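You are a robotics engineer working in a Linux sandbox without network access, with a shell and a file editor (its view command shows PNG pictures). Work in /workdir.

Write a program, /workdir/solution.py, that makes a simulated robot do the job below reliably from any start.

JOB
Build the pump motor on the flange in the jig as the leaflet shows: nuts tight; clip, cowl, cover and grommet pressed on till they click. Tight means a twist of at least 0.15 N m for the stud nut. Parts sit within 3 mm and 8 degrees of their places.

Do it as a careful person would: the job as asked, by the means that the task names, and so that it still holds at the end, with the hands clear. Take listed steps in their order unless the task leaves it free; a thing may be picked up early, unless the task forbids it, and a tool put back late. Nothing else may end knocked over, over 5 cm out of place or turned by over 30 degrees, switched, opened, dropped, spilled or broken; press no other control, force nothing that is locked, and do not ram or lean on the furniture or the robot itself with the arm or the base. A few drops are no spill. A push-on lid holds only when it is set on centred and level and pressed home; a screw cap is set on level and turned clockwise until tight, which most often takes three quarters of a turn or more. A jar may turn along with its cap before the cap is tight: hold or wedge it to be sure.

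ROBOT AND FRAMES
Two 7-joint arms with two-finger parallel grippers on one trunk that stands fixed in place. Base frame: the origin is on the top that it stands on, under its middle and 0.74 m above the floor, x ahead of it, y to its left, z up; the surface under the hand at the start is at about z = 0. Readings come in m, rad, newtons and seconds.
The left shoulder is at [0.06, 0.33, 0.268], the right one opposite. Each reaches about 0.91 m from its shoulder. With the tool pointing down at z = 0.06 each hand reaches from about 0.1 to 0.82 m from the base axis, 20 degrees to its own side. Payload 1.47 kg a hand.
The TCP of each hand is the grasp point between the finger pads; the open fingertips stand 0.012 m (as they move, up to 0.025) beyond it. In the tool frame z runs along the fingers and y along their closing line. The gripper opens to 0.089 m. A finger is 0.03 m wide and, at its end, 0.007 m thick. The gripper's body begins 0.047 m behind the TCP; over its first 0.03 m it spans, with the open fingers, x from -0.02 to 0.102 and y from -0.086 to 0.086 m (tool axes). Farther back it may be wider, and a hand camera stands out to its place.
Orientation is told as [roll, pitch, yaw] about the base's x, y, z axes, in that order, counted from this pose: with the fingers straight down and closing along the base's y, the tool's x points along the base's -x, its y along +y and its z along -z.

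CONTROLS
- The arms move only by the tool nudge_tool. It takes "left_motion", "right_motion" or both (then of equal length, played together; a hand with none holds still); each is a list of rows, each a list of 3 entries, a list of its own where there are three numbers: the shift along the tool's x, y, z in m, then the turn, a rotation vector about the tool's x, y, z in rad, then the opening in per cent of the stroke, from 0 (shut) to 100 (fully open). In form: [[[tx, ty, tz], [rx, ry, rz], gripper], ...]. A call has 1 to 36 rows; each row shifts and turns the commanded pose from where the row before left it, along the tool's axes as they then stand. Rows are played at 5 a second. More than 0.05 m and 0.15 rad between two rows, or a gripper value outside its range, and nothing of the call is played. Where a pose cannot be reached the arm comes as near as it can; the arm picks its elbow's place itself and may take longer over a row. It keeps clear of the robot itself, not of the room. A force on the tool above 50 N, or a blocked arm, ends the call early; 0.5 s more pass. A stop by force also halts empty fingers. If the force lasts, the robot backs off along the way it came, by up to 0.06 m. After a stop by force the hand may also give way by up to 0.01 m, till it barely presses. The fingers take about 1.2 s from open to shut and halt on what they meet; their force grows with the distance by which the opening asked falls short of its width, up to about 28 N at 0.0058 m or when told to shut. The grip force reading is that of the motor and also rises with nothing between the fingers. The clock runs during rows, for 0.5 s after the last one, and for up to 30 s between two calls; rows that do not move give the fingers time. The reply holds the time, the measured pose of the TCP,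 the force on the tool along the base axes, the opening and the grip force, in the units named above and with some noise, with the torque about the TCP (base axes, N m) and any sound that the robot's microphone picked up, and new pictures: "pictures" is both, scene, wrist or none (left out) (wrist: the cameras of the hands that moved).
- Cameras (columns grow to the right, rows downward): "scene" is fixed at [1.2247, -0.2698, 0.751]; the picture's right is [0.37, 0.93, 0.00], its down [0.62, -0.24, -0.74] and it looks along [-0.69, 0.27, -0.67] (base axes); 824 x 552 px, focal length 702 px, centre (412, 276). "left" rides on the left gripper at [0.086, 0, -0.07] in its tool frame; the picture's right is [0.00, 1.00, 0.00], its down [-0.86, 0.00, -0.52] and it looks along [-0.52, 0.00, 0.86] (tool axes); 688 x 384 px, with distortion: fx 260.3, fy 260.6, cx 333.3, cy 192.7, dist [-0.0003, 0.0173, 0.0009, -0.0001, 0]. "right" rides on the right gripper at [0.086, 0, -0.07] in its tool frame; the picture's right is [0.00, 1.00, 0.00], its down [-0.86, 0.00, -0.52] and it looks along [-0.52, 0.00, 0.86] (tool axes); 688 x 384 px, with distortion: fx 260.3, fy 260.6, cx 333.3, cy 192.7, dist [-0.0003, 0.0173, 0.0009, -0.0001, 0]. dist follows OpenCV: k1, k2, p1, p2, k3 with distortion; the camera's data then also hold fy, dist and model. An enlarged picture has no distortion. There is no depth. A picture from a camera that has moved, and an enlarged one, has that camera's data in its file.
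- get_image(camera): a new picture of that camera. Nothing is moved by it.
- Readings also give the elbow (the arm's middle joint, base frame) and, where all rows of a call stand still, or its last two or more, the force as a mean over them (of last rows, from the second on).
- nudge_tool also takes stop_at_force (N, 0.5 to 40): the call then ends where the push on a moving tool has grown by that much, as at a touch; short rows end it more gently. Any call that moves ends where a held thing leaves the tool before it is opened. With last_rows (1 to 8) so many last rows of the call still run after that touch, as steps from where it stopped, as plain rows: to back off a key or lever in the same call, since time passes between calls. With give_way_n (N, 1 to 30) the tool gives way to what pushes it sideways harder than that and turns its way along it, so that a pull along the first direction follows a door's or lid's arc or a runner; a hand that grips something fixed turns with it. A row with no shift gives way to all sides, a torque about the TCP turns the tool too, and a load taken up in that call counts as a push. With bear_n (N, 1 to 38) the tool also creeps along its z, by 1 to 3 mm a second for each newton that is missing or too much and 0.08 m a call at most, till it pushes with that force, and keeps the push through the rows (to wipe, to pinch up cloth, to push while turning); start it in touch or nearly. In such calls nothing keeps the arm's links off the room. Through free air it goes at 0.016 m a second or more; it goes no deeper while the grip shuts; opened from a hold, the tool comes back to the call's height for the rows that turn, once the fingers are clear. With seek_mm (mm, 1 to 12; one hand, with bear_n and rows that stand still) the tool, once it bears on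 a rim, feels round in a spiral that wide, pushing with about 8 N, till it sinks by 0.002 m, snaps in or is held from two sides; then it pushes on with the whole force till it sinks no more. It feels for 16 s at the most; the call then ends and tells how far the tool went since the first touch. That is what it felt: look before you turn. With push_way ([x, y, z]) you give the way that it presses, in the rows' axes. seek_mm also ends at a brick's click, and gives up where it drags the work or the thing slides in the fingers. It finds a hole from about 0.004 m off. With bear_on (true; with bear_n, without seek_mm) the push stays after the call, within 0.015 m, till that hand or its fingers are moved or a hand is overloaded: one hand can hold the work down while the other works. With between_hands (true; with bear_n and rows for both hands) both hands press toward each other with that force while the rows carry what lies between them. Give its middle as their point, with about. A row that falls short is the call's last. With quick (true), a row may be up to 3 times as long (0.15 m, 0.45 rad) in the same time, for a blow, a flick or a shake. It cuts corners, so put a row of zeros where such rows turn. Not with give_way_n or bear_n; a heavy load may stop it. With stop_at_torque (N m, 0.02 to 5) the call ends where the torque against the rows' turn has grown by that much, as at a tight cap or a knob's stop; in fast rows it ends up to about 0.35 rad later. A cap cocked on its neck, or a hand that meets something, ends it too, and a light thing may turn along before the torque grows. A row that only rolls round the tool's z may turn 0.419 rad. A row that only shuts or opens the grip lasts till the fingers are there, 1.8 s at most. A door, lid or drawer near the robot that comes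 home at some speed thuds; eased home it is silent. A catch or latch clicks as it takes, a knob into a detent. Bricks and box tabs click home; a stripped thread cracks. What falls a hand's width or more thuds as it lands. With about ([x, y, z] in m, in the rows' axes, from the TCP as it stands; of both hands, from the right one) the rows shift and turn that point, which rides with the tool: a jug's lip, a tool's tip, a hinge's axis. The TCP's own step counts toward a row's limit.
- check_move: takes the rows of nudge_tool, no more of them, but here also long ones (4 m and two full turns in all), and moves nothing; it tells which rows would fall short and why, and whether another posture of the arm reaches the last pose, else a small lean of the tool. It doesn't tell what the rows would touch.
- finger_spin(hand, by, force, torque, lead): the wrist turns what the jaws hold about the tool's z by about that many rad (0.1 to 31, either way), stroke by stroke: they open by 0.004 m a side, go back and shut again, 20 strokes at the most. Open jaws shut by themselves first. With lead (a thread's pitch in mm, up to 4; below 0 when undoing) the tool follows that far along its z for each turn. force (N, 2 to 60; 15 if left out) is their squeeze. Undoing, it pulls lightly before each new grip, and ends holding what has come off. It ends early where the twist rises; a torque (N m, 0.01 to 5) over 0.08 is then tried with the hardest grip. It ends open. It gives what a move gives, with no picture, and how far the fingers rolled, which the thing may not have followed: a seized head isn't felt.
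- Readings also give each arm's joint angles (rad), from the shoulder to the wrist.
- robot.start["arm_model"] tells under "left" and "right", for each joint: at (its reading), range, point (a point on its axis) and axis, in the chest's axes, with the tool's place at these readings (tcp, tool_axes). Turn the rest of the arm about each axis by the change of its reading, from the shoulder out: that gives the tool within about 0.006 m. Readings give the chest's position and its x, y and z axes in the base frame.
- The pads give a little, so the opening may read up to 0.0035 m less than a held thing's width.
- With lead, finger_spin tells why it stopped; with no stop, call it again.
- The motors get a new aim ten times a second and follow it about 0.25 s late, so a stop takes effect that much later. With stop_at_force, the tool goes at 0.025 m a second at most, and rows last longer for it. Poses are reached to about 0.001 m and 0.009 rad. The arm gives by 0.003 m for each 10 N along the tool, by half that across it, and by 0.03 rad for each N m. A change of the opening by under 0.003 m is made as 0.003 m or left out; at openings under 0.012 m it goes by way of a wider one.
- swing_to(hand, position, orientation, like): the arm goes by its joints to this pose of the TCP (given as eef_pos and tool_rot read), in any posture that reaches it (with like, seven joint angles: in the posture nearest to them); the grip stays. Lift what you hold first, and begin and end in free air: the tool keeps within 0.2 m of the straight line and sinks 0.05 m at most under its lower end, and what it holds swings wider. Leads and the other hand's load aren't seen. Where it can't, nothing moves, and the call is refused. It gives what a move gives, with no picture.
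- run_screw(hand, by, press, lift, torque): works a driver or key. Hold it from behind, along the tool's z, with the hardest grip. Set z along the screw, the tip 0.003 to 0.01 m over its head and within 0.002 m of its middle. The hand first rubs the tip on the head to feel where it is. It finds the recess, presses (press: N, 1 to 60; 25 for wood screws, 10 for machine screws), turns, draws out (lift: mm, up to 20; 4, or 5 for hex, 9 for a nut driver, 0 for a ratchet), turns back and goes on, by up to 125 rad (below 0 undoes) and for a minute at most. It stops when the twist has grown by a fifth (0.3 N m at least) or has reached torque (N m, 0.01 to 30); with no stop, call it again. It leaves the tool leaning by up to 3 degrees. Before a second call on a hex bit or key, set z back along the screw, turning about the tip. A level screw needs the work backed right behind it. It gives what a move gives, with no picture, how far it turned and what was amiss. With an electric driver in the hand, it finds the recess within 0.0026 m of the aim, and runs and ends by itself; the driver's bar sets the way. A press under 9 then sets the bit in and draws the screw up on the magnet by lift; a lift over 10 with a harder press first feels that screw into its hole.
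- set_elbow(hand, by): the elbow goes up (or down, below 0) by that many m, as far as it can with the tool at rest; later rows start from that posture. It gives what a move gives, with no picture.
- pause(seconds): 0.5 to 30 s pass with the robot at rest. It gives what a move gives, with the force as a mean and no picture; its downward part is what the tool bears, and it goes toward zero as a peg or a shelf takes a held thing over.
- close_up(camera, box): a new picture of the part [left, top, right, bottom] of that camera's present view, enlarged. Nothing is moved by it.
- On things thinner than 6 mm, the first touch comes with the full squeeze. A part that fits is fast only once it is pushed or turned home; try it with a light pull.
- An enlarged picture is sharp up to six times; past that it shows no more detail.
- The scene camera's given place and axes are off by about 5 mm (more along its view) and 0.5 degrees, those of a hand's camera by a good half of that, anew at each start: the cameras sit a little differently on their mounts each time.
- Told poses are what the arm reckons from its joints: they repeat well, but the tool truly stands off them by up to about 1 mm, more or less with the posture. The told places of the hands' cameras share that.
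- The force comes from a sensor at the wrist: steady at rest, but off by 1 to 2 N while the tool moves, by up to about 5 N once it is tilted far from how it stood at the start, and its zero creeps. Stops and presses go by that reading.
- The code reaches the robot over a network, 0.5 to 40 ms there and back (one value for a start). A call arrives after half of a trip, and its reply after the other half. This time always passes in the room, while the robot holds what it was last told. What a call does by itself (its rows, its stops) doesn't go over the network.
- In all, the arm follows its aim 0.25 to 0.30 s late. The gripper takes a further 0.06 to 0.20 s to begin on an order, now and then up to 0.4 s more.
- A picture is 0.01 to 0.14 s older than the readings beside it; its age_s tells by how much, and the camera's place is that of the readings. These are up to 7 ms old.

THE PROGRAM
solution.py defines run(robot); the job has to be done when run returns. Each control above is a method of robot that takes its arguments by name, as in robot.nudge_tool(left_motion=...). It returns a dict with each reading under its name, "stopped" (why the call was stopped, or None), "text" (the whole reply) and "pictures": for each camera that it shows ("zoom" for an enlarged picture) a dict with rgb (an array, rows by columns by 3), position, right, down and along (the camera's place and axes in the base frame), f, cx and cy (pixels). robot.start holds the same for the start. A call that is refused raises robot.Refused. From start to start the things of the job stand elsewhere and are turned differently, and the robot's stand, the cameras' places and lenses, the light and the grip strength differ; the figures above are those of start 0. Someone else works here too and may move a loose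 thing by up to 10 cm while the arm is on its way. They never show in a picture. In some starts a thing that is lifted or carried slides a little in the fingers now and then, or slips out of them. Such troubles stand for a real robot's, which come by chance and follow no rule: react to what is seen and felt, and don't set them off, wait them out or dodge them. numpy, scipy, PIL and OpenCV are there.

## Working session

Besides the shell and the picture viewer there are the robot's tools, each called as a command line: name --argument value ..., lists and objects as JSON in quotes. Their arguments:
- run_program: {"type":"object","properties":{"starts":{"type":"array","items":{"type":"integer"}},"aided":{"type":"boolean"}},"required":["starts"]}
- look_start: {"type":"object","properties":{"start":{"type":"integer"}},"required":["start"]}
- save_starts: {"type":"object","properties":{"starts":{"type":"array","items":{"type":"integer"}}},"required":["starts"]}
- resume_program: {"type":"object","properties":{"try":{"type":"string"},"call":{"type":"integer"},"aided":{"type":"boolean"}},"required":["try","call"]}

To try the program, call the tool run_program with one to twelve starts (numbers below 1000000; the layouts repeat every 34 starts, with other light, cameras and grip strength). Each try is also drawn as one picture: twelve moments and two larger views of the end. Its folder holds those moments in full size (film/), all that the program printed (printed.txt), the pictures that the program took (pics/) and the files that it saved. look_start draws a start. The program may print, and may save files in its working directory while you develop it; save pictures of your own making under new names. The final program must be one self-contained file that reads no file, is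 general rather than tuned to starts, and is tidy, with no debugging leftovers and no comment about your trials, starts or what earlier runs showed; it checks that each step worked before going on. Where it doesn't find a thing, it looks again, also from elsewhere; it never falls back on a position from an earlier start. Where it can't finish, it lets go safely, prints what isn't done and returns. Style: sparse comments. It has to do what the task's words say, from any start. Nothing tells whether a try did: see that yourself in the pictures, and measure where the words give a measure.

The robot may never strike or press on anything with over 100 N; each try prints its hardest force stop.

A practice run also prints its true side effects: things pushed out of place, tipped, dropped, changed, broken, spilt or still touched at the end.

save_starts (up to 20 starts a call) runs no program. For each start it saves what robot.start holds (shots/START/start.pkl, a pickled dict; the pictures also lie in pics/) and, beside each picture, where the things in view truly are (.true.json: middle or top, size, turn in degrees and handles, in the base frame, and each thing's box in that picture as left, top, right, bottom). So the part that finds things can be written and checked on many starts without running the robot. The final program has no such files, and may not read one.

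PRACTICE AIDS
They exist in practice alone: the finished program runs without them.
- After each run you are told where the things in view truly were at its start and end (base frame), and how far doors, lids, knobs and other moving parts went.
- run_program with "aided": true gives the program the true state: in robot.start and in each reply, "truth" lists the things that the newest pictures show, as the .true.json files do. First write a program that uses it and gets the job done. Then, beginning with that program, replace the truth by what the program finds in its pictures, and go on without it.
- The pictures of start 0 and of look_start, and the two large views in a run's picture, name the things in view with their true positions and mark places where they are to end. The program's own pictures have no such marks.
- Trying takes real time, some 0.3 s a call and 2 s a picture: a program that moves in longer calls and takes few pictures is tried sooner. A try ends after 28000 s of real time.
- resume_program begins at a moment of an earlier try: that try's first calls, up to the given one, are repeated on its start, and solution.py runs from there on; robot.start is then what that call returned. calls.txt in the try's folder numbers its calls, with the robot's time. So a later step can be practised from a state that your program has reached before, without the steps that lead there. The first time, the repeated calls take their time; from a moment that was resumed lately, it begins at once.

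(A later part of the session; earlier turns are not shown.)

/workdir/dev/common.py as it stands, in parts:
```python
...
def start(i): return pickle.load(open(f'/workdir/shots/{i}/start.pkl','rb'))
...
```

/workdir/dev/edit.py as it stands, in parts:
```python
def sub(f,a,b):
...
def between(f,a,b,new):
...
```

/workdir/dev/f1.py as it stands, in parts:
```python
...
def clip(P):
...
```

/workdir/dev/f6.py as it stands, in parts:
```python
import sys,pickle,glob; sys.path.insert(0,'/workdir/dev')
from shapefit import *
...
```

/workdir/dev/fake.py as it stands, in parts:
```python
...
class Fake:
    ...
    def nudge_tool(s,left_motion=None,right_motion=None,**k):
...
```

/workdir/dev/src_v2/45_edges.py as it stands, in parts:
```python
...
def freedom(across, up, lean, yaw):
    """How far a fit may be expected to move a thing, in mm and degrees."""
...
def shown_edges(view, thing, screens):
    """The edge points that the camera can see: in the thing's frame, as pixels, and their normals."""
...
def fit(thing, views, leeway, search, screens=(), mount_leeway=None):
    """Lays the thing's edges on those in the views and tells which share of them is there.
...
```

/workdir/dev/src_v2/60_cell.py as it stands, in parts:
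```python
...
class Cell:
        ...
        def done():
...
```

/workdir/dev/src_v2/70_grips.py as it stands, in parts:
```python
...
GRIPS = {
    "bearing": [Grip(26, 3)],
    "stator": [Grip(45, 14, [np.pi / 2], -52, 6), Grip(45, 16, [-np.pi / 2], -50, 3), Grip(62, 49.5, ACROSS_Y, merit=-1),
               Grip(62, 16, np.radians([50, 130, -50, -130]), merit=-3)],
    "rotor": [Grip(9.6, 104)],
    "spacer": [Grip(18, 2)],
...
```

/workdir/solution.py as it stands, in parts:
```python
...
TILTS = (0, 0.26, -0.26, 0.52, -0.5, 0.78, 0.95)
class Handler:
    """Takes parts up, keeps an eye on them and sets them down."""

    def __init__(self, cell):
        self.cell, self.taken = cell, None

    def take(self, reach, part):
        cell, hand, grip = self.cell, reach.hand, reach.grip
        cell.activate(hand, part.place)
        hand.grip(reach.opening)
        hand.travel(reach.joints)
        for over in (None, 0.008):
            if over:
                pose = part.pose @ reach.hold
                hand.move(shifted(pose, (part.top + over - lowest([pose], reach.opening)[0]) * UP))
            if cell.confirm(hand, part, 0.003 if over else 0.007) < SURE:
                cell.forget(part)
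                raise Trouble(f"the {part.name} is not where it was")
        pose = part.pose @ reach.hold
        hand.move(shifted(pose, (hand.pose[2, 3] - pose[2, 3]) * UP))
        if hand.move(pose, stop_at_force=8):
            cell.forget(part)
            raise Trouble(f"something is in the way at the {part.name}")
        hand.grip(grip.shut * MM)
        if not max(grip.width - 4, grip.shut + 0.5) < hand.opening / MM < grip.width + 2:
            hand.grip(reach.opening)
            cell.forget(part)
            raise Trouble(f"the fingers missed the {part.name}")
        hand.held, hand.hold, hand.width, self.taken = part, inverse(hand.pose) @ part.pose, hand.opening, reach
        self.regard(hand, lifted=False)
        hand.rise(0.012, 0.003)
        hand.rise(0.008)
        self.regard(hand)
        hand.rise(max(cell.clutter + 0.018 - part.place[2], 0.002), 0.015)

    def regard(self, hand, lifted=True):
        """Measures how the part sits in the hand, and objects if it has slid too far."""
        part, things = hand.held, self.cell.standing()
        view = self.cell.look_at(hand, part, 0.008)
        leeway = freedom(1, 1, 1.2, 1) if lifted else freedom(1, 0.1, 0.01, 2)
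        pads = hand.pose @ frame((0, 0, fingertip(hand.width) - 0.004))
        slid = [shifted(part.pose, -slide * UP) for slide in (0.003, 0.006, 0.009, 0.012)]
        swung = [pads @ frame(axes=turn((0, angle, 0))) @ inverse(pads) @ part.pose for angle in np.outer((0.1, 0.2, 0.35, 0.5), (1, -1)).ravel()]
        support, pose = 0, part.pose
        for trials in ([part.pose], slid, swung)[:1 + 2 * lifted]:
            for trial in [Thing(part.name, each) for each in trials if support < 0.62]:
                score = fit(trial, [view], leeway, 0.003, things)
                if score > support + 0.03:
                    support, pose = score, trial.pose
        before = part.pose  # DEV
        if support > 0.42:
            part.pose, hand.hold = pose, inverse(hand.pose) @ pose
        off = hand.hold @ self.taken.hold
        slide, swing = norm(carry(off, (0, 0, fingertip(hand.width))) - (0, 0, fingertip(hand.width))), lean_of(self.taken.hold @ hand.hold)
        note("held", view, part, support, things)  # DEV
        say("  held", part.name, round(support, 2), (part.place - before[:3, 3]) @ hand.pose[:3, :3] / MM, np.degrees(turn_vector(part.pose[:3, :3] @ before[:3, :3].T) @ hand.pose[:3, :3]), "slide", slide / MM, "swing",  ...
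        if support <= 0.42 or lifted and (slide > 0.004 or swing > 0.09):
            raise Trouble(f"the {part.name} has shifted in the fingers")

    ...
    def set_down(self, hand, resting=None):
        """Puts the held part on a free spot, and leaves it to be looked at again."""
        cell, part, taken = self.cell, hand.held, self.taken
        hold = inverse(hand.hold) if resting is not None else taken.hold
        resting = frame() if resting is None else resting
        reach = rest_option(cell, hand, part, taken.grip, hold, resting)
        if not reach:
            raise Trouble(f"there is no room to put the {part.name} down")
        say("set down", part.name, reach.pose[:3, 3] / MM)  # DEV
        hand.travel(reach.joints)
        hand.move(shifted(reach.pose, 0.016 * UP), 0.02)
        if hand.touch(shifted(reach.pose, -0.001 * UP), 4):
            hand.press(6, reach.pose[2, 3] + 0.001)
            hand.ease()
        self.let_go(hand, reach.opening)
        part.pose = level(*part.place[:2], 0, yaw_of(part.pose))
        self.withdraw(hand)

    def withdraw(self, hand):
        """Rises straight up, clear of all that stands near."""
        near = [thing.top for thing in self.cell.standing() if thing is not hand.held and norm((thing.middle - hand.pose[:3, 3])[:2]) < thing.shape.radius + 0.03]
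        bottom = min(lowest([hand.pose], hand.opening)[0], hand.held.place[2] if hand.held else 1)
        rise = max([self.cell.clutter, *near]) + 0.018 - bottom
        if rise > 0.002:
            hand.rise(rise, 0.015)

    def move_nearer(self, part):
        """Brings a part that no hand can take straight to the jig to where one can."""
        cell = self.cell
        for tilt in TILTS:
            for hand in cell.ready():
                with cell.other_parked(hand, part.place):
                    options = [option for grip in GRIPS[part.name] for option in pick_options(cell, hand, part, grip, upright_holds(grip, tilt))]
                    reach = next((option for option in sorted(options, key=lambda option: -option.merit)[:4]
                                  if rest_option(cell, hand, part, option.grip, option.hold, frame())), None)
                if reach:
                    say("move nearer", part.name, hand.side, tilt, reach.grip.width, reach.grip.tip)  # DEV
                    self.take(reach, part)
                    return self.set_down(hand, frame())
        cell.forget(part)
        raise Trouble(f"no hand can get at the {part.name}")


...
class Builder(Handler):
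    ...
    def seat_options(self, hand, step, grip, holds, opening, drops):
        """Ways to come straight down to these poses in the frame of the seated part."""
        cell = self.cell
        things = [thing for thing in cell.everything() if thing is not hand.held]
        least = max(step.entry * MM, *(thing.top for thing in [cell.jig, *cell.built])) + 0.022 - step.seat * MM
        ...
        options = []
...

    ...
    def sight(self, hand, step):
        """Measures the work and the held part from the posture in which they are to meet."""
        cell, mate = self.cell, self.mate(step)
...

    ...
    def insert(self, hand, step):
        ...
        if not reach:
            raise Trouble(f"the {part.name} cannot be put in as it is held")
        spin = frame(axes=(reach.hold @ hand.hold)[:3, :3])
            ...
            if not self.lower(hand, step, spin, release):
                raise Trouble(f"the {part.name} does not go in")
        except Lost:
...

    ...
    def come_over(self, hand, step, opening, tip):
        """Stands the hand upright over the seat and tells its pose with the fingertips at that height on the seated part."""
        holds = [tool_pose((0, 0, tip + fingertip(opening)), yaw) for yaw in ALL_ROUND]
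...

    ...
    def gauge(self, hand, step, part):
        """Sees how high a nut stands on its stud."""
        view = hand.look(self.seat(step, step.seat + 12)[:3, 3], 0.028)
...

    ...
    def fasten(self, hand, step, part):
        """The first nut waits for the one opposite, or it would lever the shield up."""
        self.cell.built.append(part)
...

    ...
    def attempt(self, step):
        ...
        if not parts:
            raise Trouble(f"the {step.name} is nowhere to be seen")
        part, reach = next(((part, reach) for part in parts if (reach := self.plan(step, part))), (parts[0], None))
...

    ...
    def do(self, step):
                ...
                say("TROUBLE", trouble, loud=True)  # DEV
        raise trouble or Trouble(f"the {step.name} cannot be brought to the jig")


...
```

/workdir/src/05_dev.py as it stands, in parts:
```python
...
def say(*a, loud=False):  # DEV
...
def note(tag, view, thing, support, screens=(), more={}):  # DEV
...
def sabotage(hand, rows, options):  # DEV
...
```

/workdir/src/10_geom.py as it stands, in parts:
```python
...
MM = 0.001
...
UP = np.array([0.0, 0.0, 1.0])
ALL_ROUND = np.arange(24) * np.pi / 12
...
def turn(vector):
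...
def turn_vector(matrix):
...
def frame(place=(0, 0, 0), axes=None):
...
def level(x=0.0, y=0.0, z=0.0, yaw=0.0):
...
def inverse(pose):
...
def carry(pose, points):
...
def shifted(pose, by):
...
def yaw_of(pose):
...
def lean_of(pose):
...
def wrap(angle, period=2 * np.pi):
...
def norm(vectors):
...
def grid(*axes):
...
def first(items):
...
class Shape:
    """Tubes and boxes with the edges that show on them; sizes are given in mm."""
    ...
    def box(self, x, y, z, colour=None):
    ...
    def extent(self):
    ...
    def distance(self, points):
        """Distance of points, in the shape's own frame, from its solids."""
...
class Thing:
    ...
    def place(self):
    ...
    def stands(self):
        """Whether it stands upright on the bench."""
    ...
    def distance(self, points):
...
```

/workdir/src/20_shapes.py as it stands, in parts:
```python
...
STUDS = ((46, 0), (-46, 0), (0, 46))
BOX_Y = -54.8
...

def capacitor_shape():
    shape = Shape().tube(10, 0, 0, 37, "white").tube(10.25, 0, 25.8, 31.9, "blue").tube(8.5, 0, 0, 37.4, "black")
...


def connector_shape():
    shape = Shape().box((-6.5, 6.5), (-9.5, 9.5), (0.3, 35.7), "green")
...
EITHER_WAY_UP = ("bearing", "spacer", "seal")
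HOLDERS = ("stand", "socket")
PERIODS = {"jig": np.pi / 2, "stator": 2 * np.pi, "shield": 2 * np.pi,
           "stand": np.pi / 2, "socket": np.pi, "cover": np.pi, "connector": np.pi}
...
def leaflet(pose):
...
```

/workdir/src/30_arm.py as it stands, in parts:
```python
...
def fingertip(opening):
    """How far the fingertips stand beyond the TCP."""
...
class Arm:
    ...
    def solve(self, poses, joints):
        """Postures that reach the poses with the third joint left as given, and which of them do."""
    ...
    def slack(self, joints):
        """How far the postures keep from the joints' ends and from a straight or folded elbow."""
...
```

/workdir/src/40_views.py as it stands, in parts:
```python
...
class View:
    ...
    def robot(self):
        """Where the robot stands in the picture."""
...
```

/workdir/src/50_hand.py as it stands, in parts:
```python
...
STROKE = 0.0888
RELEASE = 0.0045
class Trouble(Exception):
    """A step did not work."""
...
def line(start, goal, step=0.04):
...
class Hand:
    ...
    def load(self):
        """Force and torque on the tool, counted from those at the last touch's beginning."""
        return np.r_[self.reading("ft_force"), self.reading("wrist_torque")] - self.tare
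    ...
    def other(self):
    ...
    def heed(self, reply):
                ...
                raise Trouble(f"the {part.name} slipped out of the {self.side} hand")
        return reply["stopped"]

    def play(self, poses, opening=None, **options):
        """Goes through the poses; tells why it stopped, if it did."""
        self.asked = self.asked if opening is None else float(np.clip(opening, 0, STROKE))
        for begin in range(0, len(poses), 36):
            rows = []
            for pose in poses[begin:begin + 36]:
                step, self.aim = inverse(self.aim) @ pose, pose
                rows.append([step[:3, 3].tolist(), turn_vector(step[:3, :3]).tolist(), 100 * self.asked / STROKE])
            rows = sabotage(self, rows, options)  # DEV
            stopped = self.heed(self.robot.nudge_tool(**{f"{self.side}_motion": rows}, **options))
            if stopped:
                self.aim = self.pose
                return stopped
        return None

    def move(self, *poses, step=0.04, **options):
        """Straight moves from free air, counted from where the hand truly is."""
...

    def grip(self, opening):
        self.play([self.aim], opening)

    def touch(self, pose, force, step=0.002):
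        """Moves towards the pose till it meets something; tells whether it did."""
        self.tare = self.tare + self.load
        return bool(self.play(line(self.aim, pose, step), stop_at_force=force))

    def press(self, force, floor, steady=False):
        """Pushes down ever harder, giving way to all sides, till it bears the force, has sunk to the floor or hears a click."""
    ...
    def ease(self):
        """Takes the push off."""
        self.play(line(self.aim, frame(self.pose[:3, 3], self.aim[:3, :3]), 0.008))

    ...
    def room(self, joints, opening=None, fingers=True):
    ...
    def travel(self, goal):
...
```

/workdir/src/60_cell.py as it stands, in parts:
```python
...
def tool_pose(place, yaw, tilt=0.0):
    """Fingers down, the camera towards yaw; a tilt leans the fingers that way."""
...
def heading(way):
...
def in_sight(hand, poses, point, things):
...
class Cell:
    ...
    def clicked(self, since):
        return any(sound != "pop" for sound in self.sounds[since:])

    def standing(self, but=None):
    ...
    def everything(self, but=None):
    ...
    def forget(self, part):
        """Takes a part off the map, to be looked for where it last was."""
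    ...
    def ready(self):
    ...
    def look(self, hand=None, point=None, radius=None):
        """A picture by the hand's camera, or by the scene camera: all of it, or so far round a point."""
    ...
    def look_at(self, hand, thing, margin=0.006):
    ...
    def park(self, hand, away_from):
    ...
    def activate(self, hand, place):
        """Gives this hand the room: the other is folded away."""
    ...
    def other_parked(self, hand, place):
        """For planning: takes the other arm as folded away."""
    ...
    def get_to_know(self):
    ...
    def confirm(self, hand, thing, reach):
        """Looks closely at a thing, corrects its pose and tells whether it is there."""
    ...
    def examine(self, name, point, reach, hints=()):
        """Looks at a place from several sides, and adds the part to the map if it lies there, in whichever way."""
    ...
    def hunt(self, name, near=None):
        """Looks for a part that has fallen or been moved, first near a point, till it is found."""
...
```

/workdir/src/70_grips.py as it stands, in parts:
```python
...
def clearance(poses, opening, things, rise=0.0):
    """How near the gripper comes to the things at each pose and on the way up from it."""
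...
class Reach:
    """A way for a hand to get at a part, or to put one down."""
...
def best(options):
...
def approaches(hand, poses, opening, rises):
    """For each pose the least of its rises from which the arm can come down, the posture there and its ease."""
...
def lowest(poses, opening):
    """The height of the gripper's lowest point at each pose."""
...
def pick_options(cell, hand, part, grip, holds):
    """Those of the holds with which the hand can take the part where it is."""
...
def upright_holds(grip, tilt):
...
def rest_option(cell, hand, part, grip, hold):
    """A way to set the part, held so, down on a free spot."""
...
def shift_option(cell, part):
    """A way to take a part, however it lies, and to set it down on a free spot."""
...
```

```bash
cd /workdir && cat > src/80_job.py <<'EOF'
# ---------------------------------------------------------------- handling parts

WEIGHTS = {"stator": 6.6, "rotor": 3.3, "shield": 1.4}


class Handler:
    """Takes parts up, keeps an eye on them and sets them down."""

    def __init__(self, cell):
        self.cell, self.taken = cell, None

    def approach(self, reach, part):
        """Brings the open fingers round the part, looking at it twice on the way."""
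        cell, hand = self.cell, reach.hand
        for search in (0.007, 0.003):
            if not cell.confirm(hand, part, search):
                raise Trouble(f"the {part.name} is not where it was")
            pose = part.pose @ reach.hold
            hand.move(shifted(pose, (part.top + 0.008 - lowest([pose], reach.opening)[0]) * UP))
        hand.move(pose, stop_at_force=8)

    def take(self, reach, part):
        cell, hand, grip = self.cell, reach.hand, reach.grip
        cell.activate(hand, part.place)
        hand.grip(min(reach.opening, hand.asked))
        hand.travel(reach.joints)
        hand.grip(reach.opening)
        try:
            self.approach(reach, part)
            hand.zero()
            hand.grip(grip.shut * MM)
            if not max(grip.width - 4, grip.shut + 0.5) < hand.opening / MM < grip.width + 2.5:
                raise Trouble(f"the fingers missed the {part.name}")
        except Trouble:
            cell.forget(part)
            hand.grip(reach.opening)
            raise
        hand.held, hand.hold, hand.width = part, inverse(hand.pose) @ part.pose, hand.opening
        self.taken = replace(reach, pose=hand.pose)
        self.measure(hand, [part.pose], freedom(1, 0.1, 0.01, 2) if part.stands else freedom(1.5, 1, 4, 4))
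        self.lift(hand)
        self.regard(hand)
        self.withdraw(hand)

    def lift(self, hand):
        """Lifts the part a little; one that lies on the work is left there if it pulls the work along."""
        part = hand.held
        if part.bottom < 0.004:
            hand.rise(0.012, 0.003)
            return hand.rise(0.008)
        for _ in range(4):
            hand.rise(0.005, 0.003)
            if -hand.load[2] > WEIGHTS.get(part.name, 0.5) + 2.5:
                hand.move(self.taken.pose, step=0.003)
                self.let_go(hand, self.taken.opening)
                raise Trouble(f"the {part.name} is stuck")

    def measure(self, hand, poses, leeway):
        """Sees how the part sits in the hand; the first of the poses is left only for a clearly better one."""
        part, things = hand.held, self.cell.standing()
        view, trials = self.cell.look_at(hand, part, 0.008), [Thing(part.name, pose) for pose in poses]
        support, seen = fit(trials[0], [view], leeway, 0.003, things), trials[0]
        if support < 0.62:
            scores = [support] + [fit(trial, [view], leeway, 0.003, things) - 0.08 for trial in trials[1:]]
            support, seen = max(scores), trials[np.argmax(scores)]
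        note("held", view, seen, support, things)  # DEV
        say("  held", part.name, round(support, 2), trials.index(seen), (seen.place - part.place) @ hand.pose[:3, :3] / MM, np.degrees(turn_vector(seen.pose[:3, :3] @ part.pose[:3, :3].T) @ hand.pose[:3, :3]))  # DEV
        if support > 0.42:
            part.pose, hand.hold = seen.pose, inverse(hand.pose) @ seen.pose

    def regard(self, hand):
        """Measures whether the lifted part has slid or swung in the fingers, and objects if it has gone too far."""
        part, pads = hand.held, frame((0, 0, fingertip(hand.width) - 0.004))
        slid = [shifted(part.pose, -slide * UP) for slide in (0, 0.003, 0.006, 0.009, 0.012)]
        swung = [hand.pose @ pads @ frame(axes=turn((0, angle, 0))) @ inverse(pads) @ hand.hold
                 for angle in np.outer((0.1, 0.2, 0.35, 0.5), (1, -1)).ravel()]
        self.measure(hand, slid + swung, freedom(0.35 + 20 * norm(hand.hold[:3, 3] - pads[:3, 3]), 1, 1.2, 1))
        off = inverse(pads) @ hand.hold @ self.taken.hold @ pads
        say("  slide", norm(off[:3, 3]) / MM, "swing", np.degrees(lean_of(self.taken.hold @ hand.hold)))  # DEV
        if norm(off[:3, 3]) > 0.006 or lean_of(self.taken.hold @ hand.hold) > 0.09:
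            raise Trouble(f"the {part.name} has shifted in the fingers")

    def let_go(self, hand, opening):
        part, hand.held = hand.held, None
        hand.play([hand.aim] * 2, min(hand.width + RELEASE, opening))
        if opening > hand.asked + 0.003:
            hand.grip(opening)
        hand.rise(max(part.top + 0.008 - lowest([hand.pose], opening)[0], 0.003), 0.012)

    def withdraw(self, hand):
        """Rises straight up, clear of all that stands near."""
        near = [thing.top for thing in self.cell.standing()
                if norm((thing.middle - hand.pose[:3, 3])[:2]) < min(thing.shape.radius, 0.06) + 0.03]
        bottom = min(lowest([hand.pose], hand.opening)[0], hand.held.bottom if hand.held else 1)
        rise = max([self.cell.clutter, *near]) + 0.018 - bottom
        if rise > 0.003:
            hand.rise(rise, 0.015)

    def set_down(self, hand):
        """Puts the held part on a free spot, as upright as can be, or else back where it was."""
        cell, part = self.cell, hand.held
        reach = rest_option(cell, hand, part, self.taken.grip, inverse(hand.hold)) or self.taken
        say("set down", part.name, reach.pose[:3, 3] / MM, "lean", np.degrees(lean_of(reach.pose @ hand.hold)), "back" if reach is self.taken else "", loud=True)  # DEV
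        hand.travel(reach.joints)
        hand.move(shifted(reach.pose, 0.022 * UP), step=0.02)
        if hand.touch(reach.pose, 4, 0.003) and hand.pose[2, 3] > reach.pose[2, 3] + 0.002:
            hand.press(7, reach.pose[2, 3] + 0.001)
            hand.ease()
        self.let_go(hand, reach.opening)
        if lean_of(part.pose) < 0.5 and part.bottom < 0.005:
            part.pose = level(*part.place[:2], 0, yaw_of(part.pose))
        else:
            cell.forget(part)
        self.withdraw(hand)

    def shift(self, part):
        """Stands a part where a hand can take it to the jig, or else takes a neighbour out of its way."""
        cell = self.cell
        others = [other for other in cell.loose if other is not part and other.name in GRIPS]
        for each in [part, *sorted((other for other in others if other.distance(part.middle[None])[0] < 0.07),
                                   key=lambda other: norm(other.middle - part.middle))]:
            if reach := shift_option(cell, each):
                say("shift", each.name, reach.hand.side, "tilt", np.degrees(np.pi - lean_of(reach.pose)), reach.grip.width, reach.grip.tip, loud=True)  # DEV
                self.take(reach, each)
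                return self.set_down(reach.hand)
        cell.forget(part)
        raise Trouble(f"no hand can get at the {part.name}")

    def clear_hand(self):
        """Leaves the working hand empty and in free air."""
        hand = self.cell.active
        hand.ease()
        self.withdraw(hand)
        if hand.held:
            self.set_down(hand)


# ---------------------------------------------------------------- the job

PITCH = 1.0
TIGHT = 0.25
FIRM = 42


@dataclass
class Step:
    """Heights of the part's foot in mm: on its seat, where it meets its mate, and where it can no longer go astray."""
    label: str
    seat: float
    entry: float
    snug: float
    on: str = "jig"
    at: tuple = (0, 0)
    clicks: bool = False
    tight: bool = True
    drop: int = 0
    span: float = 0
    push: float = 12

    @property
    def name(self):
        return self.label.split()[-1]

    @property
    def turns(self):
        """The turns about its own axis that leave the part as it was."""
        return np.arange(0, 6.28, PERIODS[self.name]) if self.name in PERIODS else ALL_ROUND


STEPS = [
    Step("lower bearing", 42, 46, 46.6, drop=3),
    Step("stator", 42, 99.5, 44, span=55, push=5),
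    Step("rotor", 12, 102, 40, "stator"),
    Step("upper bearing", 96, 144, 141.5, "rotor", drop=5, span=12.5),
    Step("spacer", 104, 144, 141.5, "rotor", drop=2, span=12.5),
    Step("shield", 96, 144, 103, span=20),
    Step("first nut", 108, 123.5, 121, at=STUDS[0], tight=False, push=5),
    Step("second nut", 108, 123.5, 121, at=STUDS[1], push=5),
    # Tightened alone, the first nut would lever the shield up.
    Step("tightening of the first nut", 108, 123.5, 121, at=STUDS[0], push=5),
    Step("third nut", 108, 123.5, 121, at=STUDS[2], push=5),
    Step("seal", 116, 144, 141.5, "rotor", drop=1, span=12.5),
    Step("fan", 124, 144, 141.5, "rotor", drop=1, span=12.5),
    Step("clip", 136.7, 144, 141.5, "rotor", clicks=True),
    Step("cowl", 108, 149, 112, clicks=True),
    Step("connector", 63, 90, 87.5, "stator", (12.1, BOX_Y), drop=14),
    Step("capacitor", 63, 90, 87.5, "stator", (-9.4, BOX_Y), drop=14),
    Step("cover", 86, 90, 88.8, "stator", (0, BOX_Y), clicks=True),
    Step("grommet", 106, 111, 109.3, "cover", (0, BOX_Y), clicks=True),
]


class Builder(Handler):
    def __init__(self, cell):
        super().__init__(cell)
        self.done, self.began, self.tries = [], 0, 0

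    def seat(self, step, height=None):
        return self.cell.jig.pose @ level(*np.array([*step.at, step.seat if height is None else height]) * MM)

    def height(self, part):
        return (part.place[2] - self.cell.jig.place[2]) / MM

    def mate(self, step):
        return next(thing for thing in [*self.cell.built, self.cell.jig] if thing.name == step.on)

    def mouth(self, step):
        """Where the part meets its mate, in the mate's frame."""
        mate = self.mate(step)
        return np.array([*(step.at if mate.name in ("jig", "stator") else (0, 0)), step.entry - self.height(mate)]) * MM

    def in_way(self, step, part):
        """Whether the part is on its seat or needs only a push to get there."""
        off = inverse(self.seat(step)) @ part.pose
        straight = lean_of(off) < 0.2 and (part.name not in PERIODS or abs(wrap(yaw_of(off), PERIODS[part.name])) < 0.1)
        highest = np.clip(step.entry - 1, step.snug, step.snug + 3)
        return straight and norm(off[:2, 3]) < 0.0025 and step.seat - 3 < self.height(part) < highest

    # ------------------------------------------------------------ planning

    def seat_options(self, hand, step, part, holds, opening, drops):
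        """Ways to come straight down to these poses in the frame of the seated part."""
        cell = self.cell
        things = cell.everything(part)
        least = max(step.entry * MM, *(thing.top for thing in [cell.jig, *cell.built])) + 0.022 - step.seat * MM
        poses = [self.seat(step) @ hold for hold in holds]
        rises, joints, ease = approaches(hand, poses, opening, least + np.array([0, 0.015, 0.03]))
        options = []
        for i in np.nonzero(np.isfinite(rises))[0]:
            lifted = [shifted(poses[i], drop * MM * UP) for drop in range(drops + 1)]
            frees = clearance(lifted, opening, things)
            drop = np.argmax(frees > 0.0006)
            free = clearance([shifted(lifted[drop], 0.004 * UP)], opening, things, rises[i] - 0.004)[0]
            if min(frees[drop], free) > 0.0006:
                target = self.seat(step, min(step.entry, step.seat + 50) + 6)[:3, 3]
                seen = in_sight(hand, [shifted(poses[i], (step.entry - step.seat + 22) * MM * UP)], target, things)[0]
                merit = min(free, 0.006) / 0.002 + 4 * ease[i] + 2 * seen - 0.4 * drop
                options.append(Reach(hand, holds[i], None, opening, poses[i], rises[i], joints[i], merit))
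        return options

    def place_option(self, hand, step, part, grip, hold):
        holds = [level(yaw=yaw) @ hold for yaw in step.turns]
        options = self.seat_options(hand, step, part, holds, grip.width * MM + RELEASE, step.drop)
        for option in options:
            option.merit -= 0.2 * np.abs(option.joints - hand.joints).max()
        return best(options)

    def plans(self, hand, step, part, grip, tilt):
        """Ways to take the part that also let the same hand put it in."""
        places, period = {}, PERIODS.get(part.name, np.pi / 12)
        for option in pick_options(self.cell, hand, part, grip, upright_holds(grip, tilt)):
            side = round(wrap(heading(option.hold[:2, 1]) + 0.01, period), 2)
            if side not in places:
                places[side] = self.place_option(hand, step, part, grip, option.hold)
            if places[side]:
                option.merit += places[side].merit + 1.5 * (hand is self.cell.active) - 0.1 * np.abs(option.joints - hand.joints).max()
                yield option

    def plan(self, step, part):
        for tilt in TILTS[:4]:
            plans = []
            for hand in self.cell.ready():
                with self.cell.other_parked(hand, part.place):
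                    plans += [plan for grip in GRIPS[part.name] if grip.merit >= 0 for plan in self.plans(hand, step, part, grip, tilt)]
            if plans:
                return best(plans)
        return None

    # ------------------------------------------------------------ putting a part in

    def bring(self, reach, hover):
        """Carries the part low to beside the work, and only there lifts it over."""
        hand, over, centre = reach.hand, shifted(reach.pose, reach.rise * UP), self.cell.jig.place * (1, 1, 0)
        climb, sides = over[2, 3] - hand.pose[2, 3], heading(hand.pose[:3, 3] - centre) + np.array([0, 0.6, -0.6, 1.2, -1.2])
        for side, out in grid(sides, (0.14, 0.18)) if climb > 0.03 else []:
            corner = frame(centre + (out * np.cos(side), out * np.sin(side), over[2, 3]), over[:3, :3])
            stop = shifted(corner, -climb * UP)
            joints, good = hand.arm.solve(np.array([stop, *line(stop, corner), *line(corner, over)]), reach.joints)
            smooth = good.all() and hand.arm.slack(joints).min() > 0.25 and np.abs(np.diff(joints, axis=0)).max() < 0.5
            if smooth and hand.room(joints).min() > 0.012:
                hand.travel(joints[0])
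                return hand.move(corner, over, over, hover, step=0.025)
        hand.travel(reach.joints)
        return hand.move(hover, step=0.02)

    def sight(self, hand, step):
        """Measures the work and the held part from the posture in which they are to meet."""
        cell, mate, mouth = self.cell, self.mate(step), self.mouth(step)
        view, jig = cell.look(hand, cell.jig.place + 0.06 * UP, 0.075), Thing("jig", cell.jig.pose)
        support = fit(jig, [view], freedom(1, 0.7, 0.01, 0.3), 0.002, [*cell.standing(cell.jig), hand.held])
        note("jig", view, jig, support, [*cell.standing(cell.jig), hand.held])  # DEV
        say("  jig", support, (jig.place - cell.jig.place) / MM, np.degrees(wrap(yaw_of(jig.pose) - yaw_of(cell.jig.pose))))  # DEV
        if support > 0.5:
            change = jig.pose @ inverse(cell.jig.pose)
            for thing in [cell.jig, *cell.built]:
                thing.pose = change @ thing.pose
        if mate is not cell.jig:
            trial, screens, slim = Thing(mate.name, mate.pose), [*cell.standing(mate), hand.held], mate.name == "rotor"
            view = cell.look(hand, carry(mate.pose, mouth - 0.007 * UP), 0.02 if slim else 0.04)
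            if (shown_edges(view, trial, screens)[0][:, 2] > mouth[2] - 0.002).sum() > 14:
                support = fit(trial, [view], freedom(0.4, 0.2, 1 if slim else 0.05, 0.8), 0.003, screens)
                mate.pose = trial.pose if support > 0.45 else mate.pose
                note("mate", view, trial, support, screens)  # DEV
                say("  mate", mate.name, support, carry(inverse(cell.jig.pose) @ mate.pose, [(0, 0, 0), mouth]).ravel() / MM, np.degrees(yaw_of(inverse(cell.jig.pose) @ mate.pose)))  # DEV
        self.regard(hand)

    def tool_for(self, hand, step, spin, height):
        """The tool's pose that has the held part at this height in line with its mate as that truly stands."""
        mate, pose = self.mate(step), self.seat(step, height)
        off = (carry(mate.pose, self.mouth(step)) - pose[:3, 3]) * (1, 1, 0)
        share = np.clip((height - 50) / (step.entry - 50), 0, 1) if "rotor" in (mate.name, step.name) else 1
        twist = yaw_of(inverse(pose) @ mate.pose) if mate.name == "stator" else 0
        return shifted(pose, off * share) @ level(yaw=twist) @ spin @ inverse(hand.hold)

    def lower(self, hand, step, spin):
        """Feels for the way in and eases the part down, as far as the fingers have room."""
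        cell, part, height = self.cell, hand.held, step.entry
        for attempt in range(9):
            spread, twist = 0.0009 * np.ceil((attempt - 1) / 4), 0.012 * (attempt > 0) * (-1) ** attempt * (part.name in PERIODS)
            probe = level(spread * np.cos(1.7 * attempt), spread * np.sin(1.7 * attempt), 0, twist) @ spin
            heights = step.seat + np.arange(step.drop + 5)
            poses = [self.tool_for(hand, step, probe, each) for each in heights]
            free = clearance(poses, hand.width + RELEASE, cell.standing()) > 0.0003
            lowest_free = np.argmax(free) if free.any() else step.drop
            hand.move(self.tool_for(hand, step, probe, min(height, step.entry) + 3), step=0.01)
            if hand.touch(poses[lowest_free], 5) and self.height(part) > heights[lowest_free] + 1:
                hand.press(step.push, poses[lowest_free][2, 3] + 0.0007)
                hand.ease()
            height = self.height(part)
            say("  lowered", attempt, carry(inverse(cell.jig.pose), part.place) / MM, "release", heights[lowest_free])  # DEV
            inside = height < step.entry - 2.5
            if height < max(step.snug, heights[lowest_free] + 1.5) or cell.clicked(self.began) or inside and attempt > 1:
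                return
            hand.rise(0.003)
            if not inside:
                self.regard(hand)
        raise Trouble(f"the {part.name} does not go in")

    def insert(self, hand, step):
        """Brings the held part onto its seat, or into the way to it, and lets it go."""
        cell, part = self.cell, hand.held
        reach = self.place_option(hand, step, part, self.taken.grip, inverse(hand.hold))
        if not reach:
            raise Trouble(f"the {part.name} cannot be put in as it is held")
        spin = reach.hold @ hand.hold
        say("insert", step.name, "camera", np.degrees(heading((inverse(cell.jig.pose) @ reach.pose)[:2, 0])), "merit", reach.merit)  # DEV
        self.bring(reach, self.tool_for(hand, step, spin, step.entry + 22))
        self.sight(hand, step)
        try:
            self.lower(hand, step, spin)
            self.let_go(hand, reach.opening)
        except Trouble:
            if part not in cell.lost or not self.in_way(step, part):
                raise
            cell.loose.append(cell.lost.pop())
        part.pose = self.tool_for(hand, step, spin, self.height(part)) @ hand.hold

    # ------------------------------------------------------------ pressing and screwing

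    def come_over(self, hand, step, part, opening, tip):
        """Stands the hand upright over the seat and tells its pose with the fingertips at that height on the seated part."""
        self.withdraw(hand)
        holds = [tool_pose((0, 0, tip + fingertip(opening)), yaw) for yaw in ALL_ROUND]
        options = self.seat_options(hand, step, part, holds, opening, 4)
        for option in options:
            option.merit -= 0.7 * np.abs(option.joints - hand.joints).max()
        reach = best(options)
        if not reach:
            self.cell.activate(hand.other if hand.other.calibrated else hand, part.place)
            raise Trouble(f"the {hand.side} hand cannot get over the {step.name}")
        hand.grip(opening)
        hand.travel(reach.joints)
        return shifted(reach.pose, (self.tool_for(hand, step, frame(), step.seat + tip / MM) @ hand.hold - self.seat(step))[:3, 3] * (1, 1, 0))

    def press_home(self, hand, step, part):
        """Presses the part down with the fingertips; tells whether it sits at its depth and, if it is to click, has clicked."""
        cell, again = self.cell, step in self.done
        home = self.come_over(hand, step, part, step.span * MM, part.shape.height)
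        highest = home[2, 3] + (max(self.height(part) - step.seat, 0) + 3.5) * MM
        hand.move(shifted(home, (highest + 0.003 - home[2, 3]) * UP), step=0.02)
        if not hand.touch(shifted(home, -0.008 * UP), 4) or not home[2, 3] - 0.003 < hand.pose[2, 3] < highest:
            say("  felt", step.name, (hand.pose[2, 3] - home[2, 3]) / MM + step.seat, loud=True)  # DEV
            return False
        touched = hand.pose[2, 3]  # DEV
        if step.clicks and not cell.clicked(self.began):
            for _ in range(1 + again):
                hand.press(FIRM, home[2, 3] - 0.004, steady=True)
        else:
            hand.press(FIRM, home[2, 3] + 0.001, steady=True)
            hand.press(min(hand.load[2] + 8, FIRM), home[2, 3] - 0.004, steady=True)
        over = (hand.pose[2, 3] - home[2, 3]) / MM
        say("  pressed", step.name, (touched - home[2, 3]) / MM + step.seat, "->", over + step.seat, "of", step.seat, "force", hand.load[2], cell.sounds[self.began:], loud=True)  # DEV
        hand.ease()
        part.pose = shifted(part.pose, (step.seat + np.clip(over / 2, -0.3, 9) - self.height(part)) * MM * UP)
        return abs(over) < 2.2 and (not step.clicks or cell.clicked(self.began) or again or self.tries > 1 and over < 0.9)

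    def gauge(self, hand, step, part):
        """Sees how high a nut stands on its stud."""
        view = self.cell.look(hand, self.seat(step, step.seat + 12)[:3, 3], 0.028)
        trials = [Thing("nut", self.seat(step, height)) for height in np.arange(step.seat - 1, step.entry, 2)]
        scores = [fit(trial, [view], freedom(0.4, 2, 0.1, 0.01), 0, self.cell.standing(part)) for trial in trials]
        note("gauge", view, trials[np.argmax(scores)], max(scores), self.cell.standing(part))  # DEV
        say("  gauge", max(scores), carry(inverse(self.cell.jig.pose), trials[np.argmax(scores)].place) / MM, "was", self.height(part))  # DEV
        if max(scores) > 0.42:
            part.pose = trials[np.argmax(scores)].pose

    def screw(self, hand, step, part):
        """Runs a nut down to just above the shield, or till it is tight; tells whether it got there."""
        home, stopped = self.come_over(hand, step, part, 0.033, 0.009), ""
        hand.move(shifted(home, 0.024 * UP), step=0.02)
        for _ in range(8):
            self.gauge(hand, step, part)
            left = self.height(part) - step.seat
            if "twist" in stopped and abs(left) < 2 or not step.tight and left < 0.9:
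                return True
            hand.move(tool_pose(home[:3, 3] + max(left, 0) * MM * UP, heading(hand.pose[:2, 0])), stop_at_force=8)
            hand.grip(0)
            if hand.opening < 0.018:
                break
            stopped = hand.spin(31 if step.tight else min(31, 2 * np.pi * (left - 0.4) / PITCH), TIGHT, PITCH)
            part.pose = self.seat(step, step.seat + (hand.pose[2, 3] - home[2, 3]) / MM)
            if hand.opening < 0.025:
                hand.grip(0.033)
        hand.grip(0.033)
        return False

    # ------------------------------------------------------------ working through the leaflet

    def find_again(self, step, part):
        """Looks for a lost part, first on its seat if it was near that."""
        heights = np.arange(step.seat, step.entry + 1, 3)
        hints = [self.seat(step, height) @ level(yaw=yaw) for height in heights for yaw in step.turns[:1 + (part.name in PERIODS)]]
        middle = carry(self.seat(step, heights[:8].mean()), part.shape.extent.mean(0))
        near = part.name == step.name and norm((part.middle - middle)[:2]) < 0.09 and part.bottom > 0.004
        if not (near and self.cell.examine(part.name, middle, 0.03, hints)):
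            self.cell.hunt(part.name, part.middle)

    def choose(self, step):
        """The part to go on with: one that is on the work comes first."""
        cell = self.cell
        while cell.lost:
            self.find_again(step, cell.lost.pop())
        for _ in range(2):
            if parts := [part for part in cell.loose if part.name == step.name]:
                return min(parts, key=lambda part: (not self.in_way(step, part), part.bottom < 0.004, not part.stands,
                                                    norm(part.place - cell.jig.place)))
            cell.hunt(step.name)
        return next((part for part in cell.loose if part.name == step.name), None)

    def advance(self, step, part):
        """Does what comes next for the part; tells whether the step is done."""
        cell = self.cell
        self.tries += 1
        if not self.in_way(step, part) or self.tries % 3 == 0 and not cell.clicked(self.began):
            reach = part.stands and self.plan(step, part)
            if not reach:
                self.shift(part)
                return False
            say("take", step.name, reach.hand.side, "tilt", np.degrees(np.pi - lean_of(reach.pose)), reach.grip.width, reach.merit, reach.rise)  # DEV
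            self.take(reach, part)
            self.insert(reach.hand, step)
            self.tries = 1
        if not (self.screw if step.name == "nut" else self.press_home)(cell.active, step, part):
            cell.forget(part)
            raise Trouble(f"the {step.name} is not home")
        cell.loose.remove(part)
        cell.built.append(part)
        return True

    def do(self, step):
        cell, trouble = self.cell, f"the {step.name} cannot be brought to the jig"
        self.began, self.tries = len(cell.sounds), 0
        for hand in cell.hands:
            hand.shunned.clear()
        for part in [part for part in cell.built if part.name == step.name and self.in_way(step, part)]:
            cell.built.remove(part)
            cell.loose.append(part)
        for _ in range(14):
            try:
                self.clear_hand()
                part = self.choose(step)
                if not part:
                    trouble = f"the {step.name} is nowhere to be seen"
                    break
                if self.advance(step, part):
                    return
            except (Trouble, cell.robot.Refused) as error:
                trouble = error
                say("TROUBLE", trouble, loud=True)  # DEV
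        raise Trouble(trouble)

    def secure(self, heard):
        """After the sound of a catch coming undone, presses again on those that are still in reach."""
        for _ in range(3):
            if "pop" in self.cell.sounds[heard:]:
                heard = len(self.cell.sounds)
                for step in {step.at: step for step in self.done if step.clicks}.values():
                    self.do(step)

    def build(self):
        for step in STEPS[len(self.done):]:
            save_state(self)  # DEV
            heard = len(self.cell.sounds)
            self.do(step)
            self.done.append(step)
            self.secure(heard)

    def leave(self):
        """Lets go of what is held, on whatever is below if there is no better place, and takes the hands away."""
        cell, hand = self.cell, self.cell.active
        for _ in range(2):
            with suppress(Trouble, cell.robot.Refused):
                self.clear_hand()
        with suppress(Trouble, cell.robot.Refused):
            if hand.held:
                hand.touch(shifted(hand.pose, -hand.held.bottom * UP), 4, 0.005)
                self.let_go(hand, hand.width + RELEASE)
            cell.park(hand, cell.jig.place)
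EOF
cat > src/90_run.py <<'EOF'
def save_state(b):  # DEV
    cell = b.cell; index = len(b.done)  # DEV
    _pickle.dump(dict(index=index, n=_n[0], jig=cell.jig.pose, furniture=(cell.furniture[1].pose, cell.furniture[2].pose), loose=[(t.name, t.pose) for t in cell.loose], built=[(t.name, t.pose) for t in cell.built], scene=vars(cell.scene), hands=[(vars(h.mount), h.camera, h.asked, h.aim) for h in cell.hands], active=cell.active.side, start={k: v for k, v in cell.robot.start.items()}), open("state%02d.pkl" % index, "wb")); say("STATE", index, "call", _n[0], "t", cell.readings["time_s"])  # DEV
def load_state(robot):  # DEV
    d = _pickle.load(open("/workdir/dev/resume.pkl", "rb")); now = robot.start; robot.start = d["start"]; cell = Cell(robot); cell.readings = now; _n[0] = 0  # DEV
    cell.jig = Thing("jig", d["jig"]); cell.furniture = [*leaflet(d["furniture"][0]), Thing("wall", d["furniture"][1], Shape().box((-1500, 1500), (-8, 45), (0, 520)))]  # DEV
    cell.loose, cell.built = ([Thing(*t) for t in d[k]] for k in ("loose", "built")); vars(cell.scene).update(d["scene"]); _n[0] = d["n"]  # DEV
    for h, (m, h.camera, h.asked, h.aim) in zip(cell.hands, d["hands"]): vars(h.mount).update(m); h.calibrated = True; cell.active = h if h.side == d["active"] else cell.active  # DEV
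    b = Builder(cell); b.done = STEPS[:d["index"]]  # DEV
    return b  # DEV
def run(robot):
    builder = Builder(Cell(robot))
    if robot.start["time_s"] > 0: builder = load_state(robot); builder.cell.get_to_know = lambda: None  # DEV
    try:
        builder.cell.get_to_know()
        builder.build()
        print("The pump motor is built.")
    except (Trouble, robot.Refused) as trouble:
        left = [step.label for step in STEPS if step not in builder.done] or ["pressing the catches home again"]
        print(f"Stopped: {trouble}. Not done: {', '.join(left)}.")
    if builder.cell.active:
        builder.leave()
    say("END", builder.cell.readings["time_s"], loud=True)  # DEV
EOF
cat > /tmp/e1.py <<'EOF'
import sys; sys.path.insert(0,'/workdir/dev')
from edit import *
sub('50_hand.py','''        return reply["stopped"]

''','''        return reply["stopped"] or ("out of reach" if "out of reach" in reply["text"] else None)

''')
between('50_hand.py','''        self.asked = self.asked if opening is None''','''    def move(''','''        self.asked = self.asked if opening is None else float(np.clip(opening, 0, STROKE))
        for begin in range(0, len(poses), 36):
            aims = [self.aim, *poses[begin:begin + 36]]
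            steps = [inverse(before) @ after for before, after in zip(aims, aims[1:])]
            rows = [[step[:3, 3].tolist(), turn_vector(step[:3, :3]).tolist(), 100 * self.asked / STROKE] for step in steps]
            rows = sabotage(self, rows, options)  # DEV
            reply = self.robot.nudge_tool(**{f"{self.side}_motion": rows}, **options)
            self.aim = aims[-1]
            if stopped := self.heed(reply):
                self.aim = self.pose
                return stopped
        return None

''')
sub('50_hand.py','''    def grip(self, opening):
        self.play([self.aim], opening)
''','''    def grip(self, opening):
        if abs(opening - self.asked) > 0.0005 or abs(opening - self.opening) > 0.003:
            self.play([self.aim], opening)

    def zero(self):
        self.tare = self.tare + self.load
''')
sub('50_hand.py','''        self.tare = self.tare + self.load
        return bool(''','''        self.zero()
        return bool(''')
sub('50_hand.py','''        self.play(line(self.aim, frame(self.pose[:3, 3], self.aim[:3, :3]), 0.008))''','''        if norm(self.aim[:3, 3] - self.pose[:3, 3]) > 0.0016:
            self.play(line(self.aim, frame(self.pose[:3, 3], self.aim[:3, :3]), 0.008))''')
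sub('50_hand.py','''counted from those at the last touch's beginning.''','''counted from the last zero.''')
sub('60_cell.py','''        return any(sound != "pop" for sound in self.sounds[since:])''','''        """Whether something has clicked since then, and nothing has come undone after it."""
        return len(self.sounds) > since and self.sounds[-1] != "pop"''')
sub('20_shapes.py','''HOLDERS = ("stand", "socket")
''','')
EOF
python3 /tmp/e1.py && dev/build.sh; grep -h "out of reach" runs/02*/log.txt | head -3 | cut -c1-600; grep -h "heard" runs/02*/log.txt | sed 's/.*heard/heard/' | sort | uniq -c | sort -rn | head -20 | cut -c1-200
```

```text
2339 solution.py
[184 182s]      r t 176.4 p [536.2 179.  211.8] err [ -0.65  -0.86 -85.23] a [0.3 0.1 0.3] F [ 0.3  0.2 -3.6] w 9.7/28N T [-0.03  0.06  0.  ] q [0.01 1.6 ] right hand out of reach, approached as far as the arm can: row 5 (row 5: the arm is stretched; short by 0.011 m and 0.0 rad)
[200 195s]      r t 193.9 p [535.6 153.  262.7] err [ -0.65  -0.25 -34.24] a [-0.2 -0.1  0.1] F [ 0.3  0.2 -3.1] w 9.7/28N T [-0.01  0.04  0.  ] q [0.   0.79] right hand out of reach, approached as far as the arm can: row 8 (row 8: the arm is stretched; short by 0.004 m and 0.0 rad)
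[103 121s]      l t 89.0 p [716.  156.4 254.4] err [ -1.83   0.27 -14.51] a [ 0.  -0.1  0.1] F [ 0.2 -0.3  0.1] w 85.1/0N T [ 0.04 -0.02  0.01] q [0.06 1.45] left hand out of reach, approached as far as the arm can: row 3 (row 3: the arm is stretched; short by 0.015 m and 0.0 rad)
     21 heard: thud
      4 heard: snap
      3 heard: thud stopped (left hand): the held thing left the tool; the commanded pose is now the measured one
      2 heard: pop
      1 heard: thud, thud stopped (right hand): the held thing left the tool; the commanded pose is now the measured one
      1 heard: thud, thud
      1 heard: thud stopped (right hand): the held thing left the tool; the commanded pose is now the measured one
```

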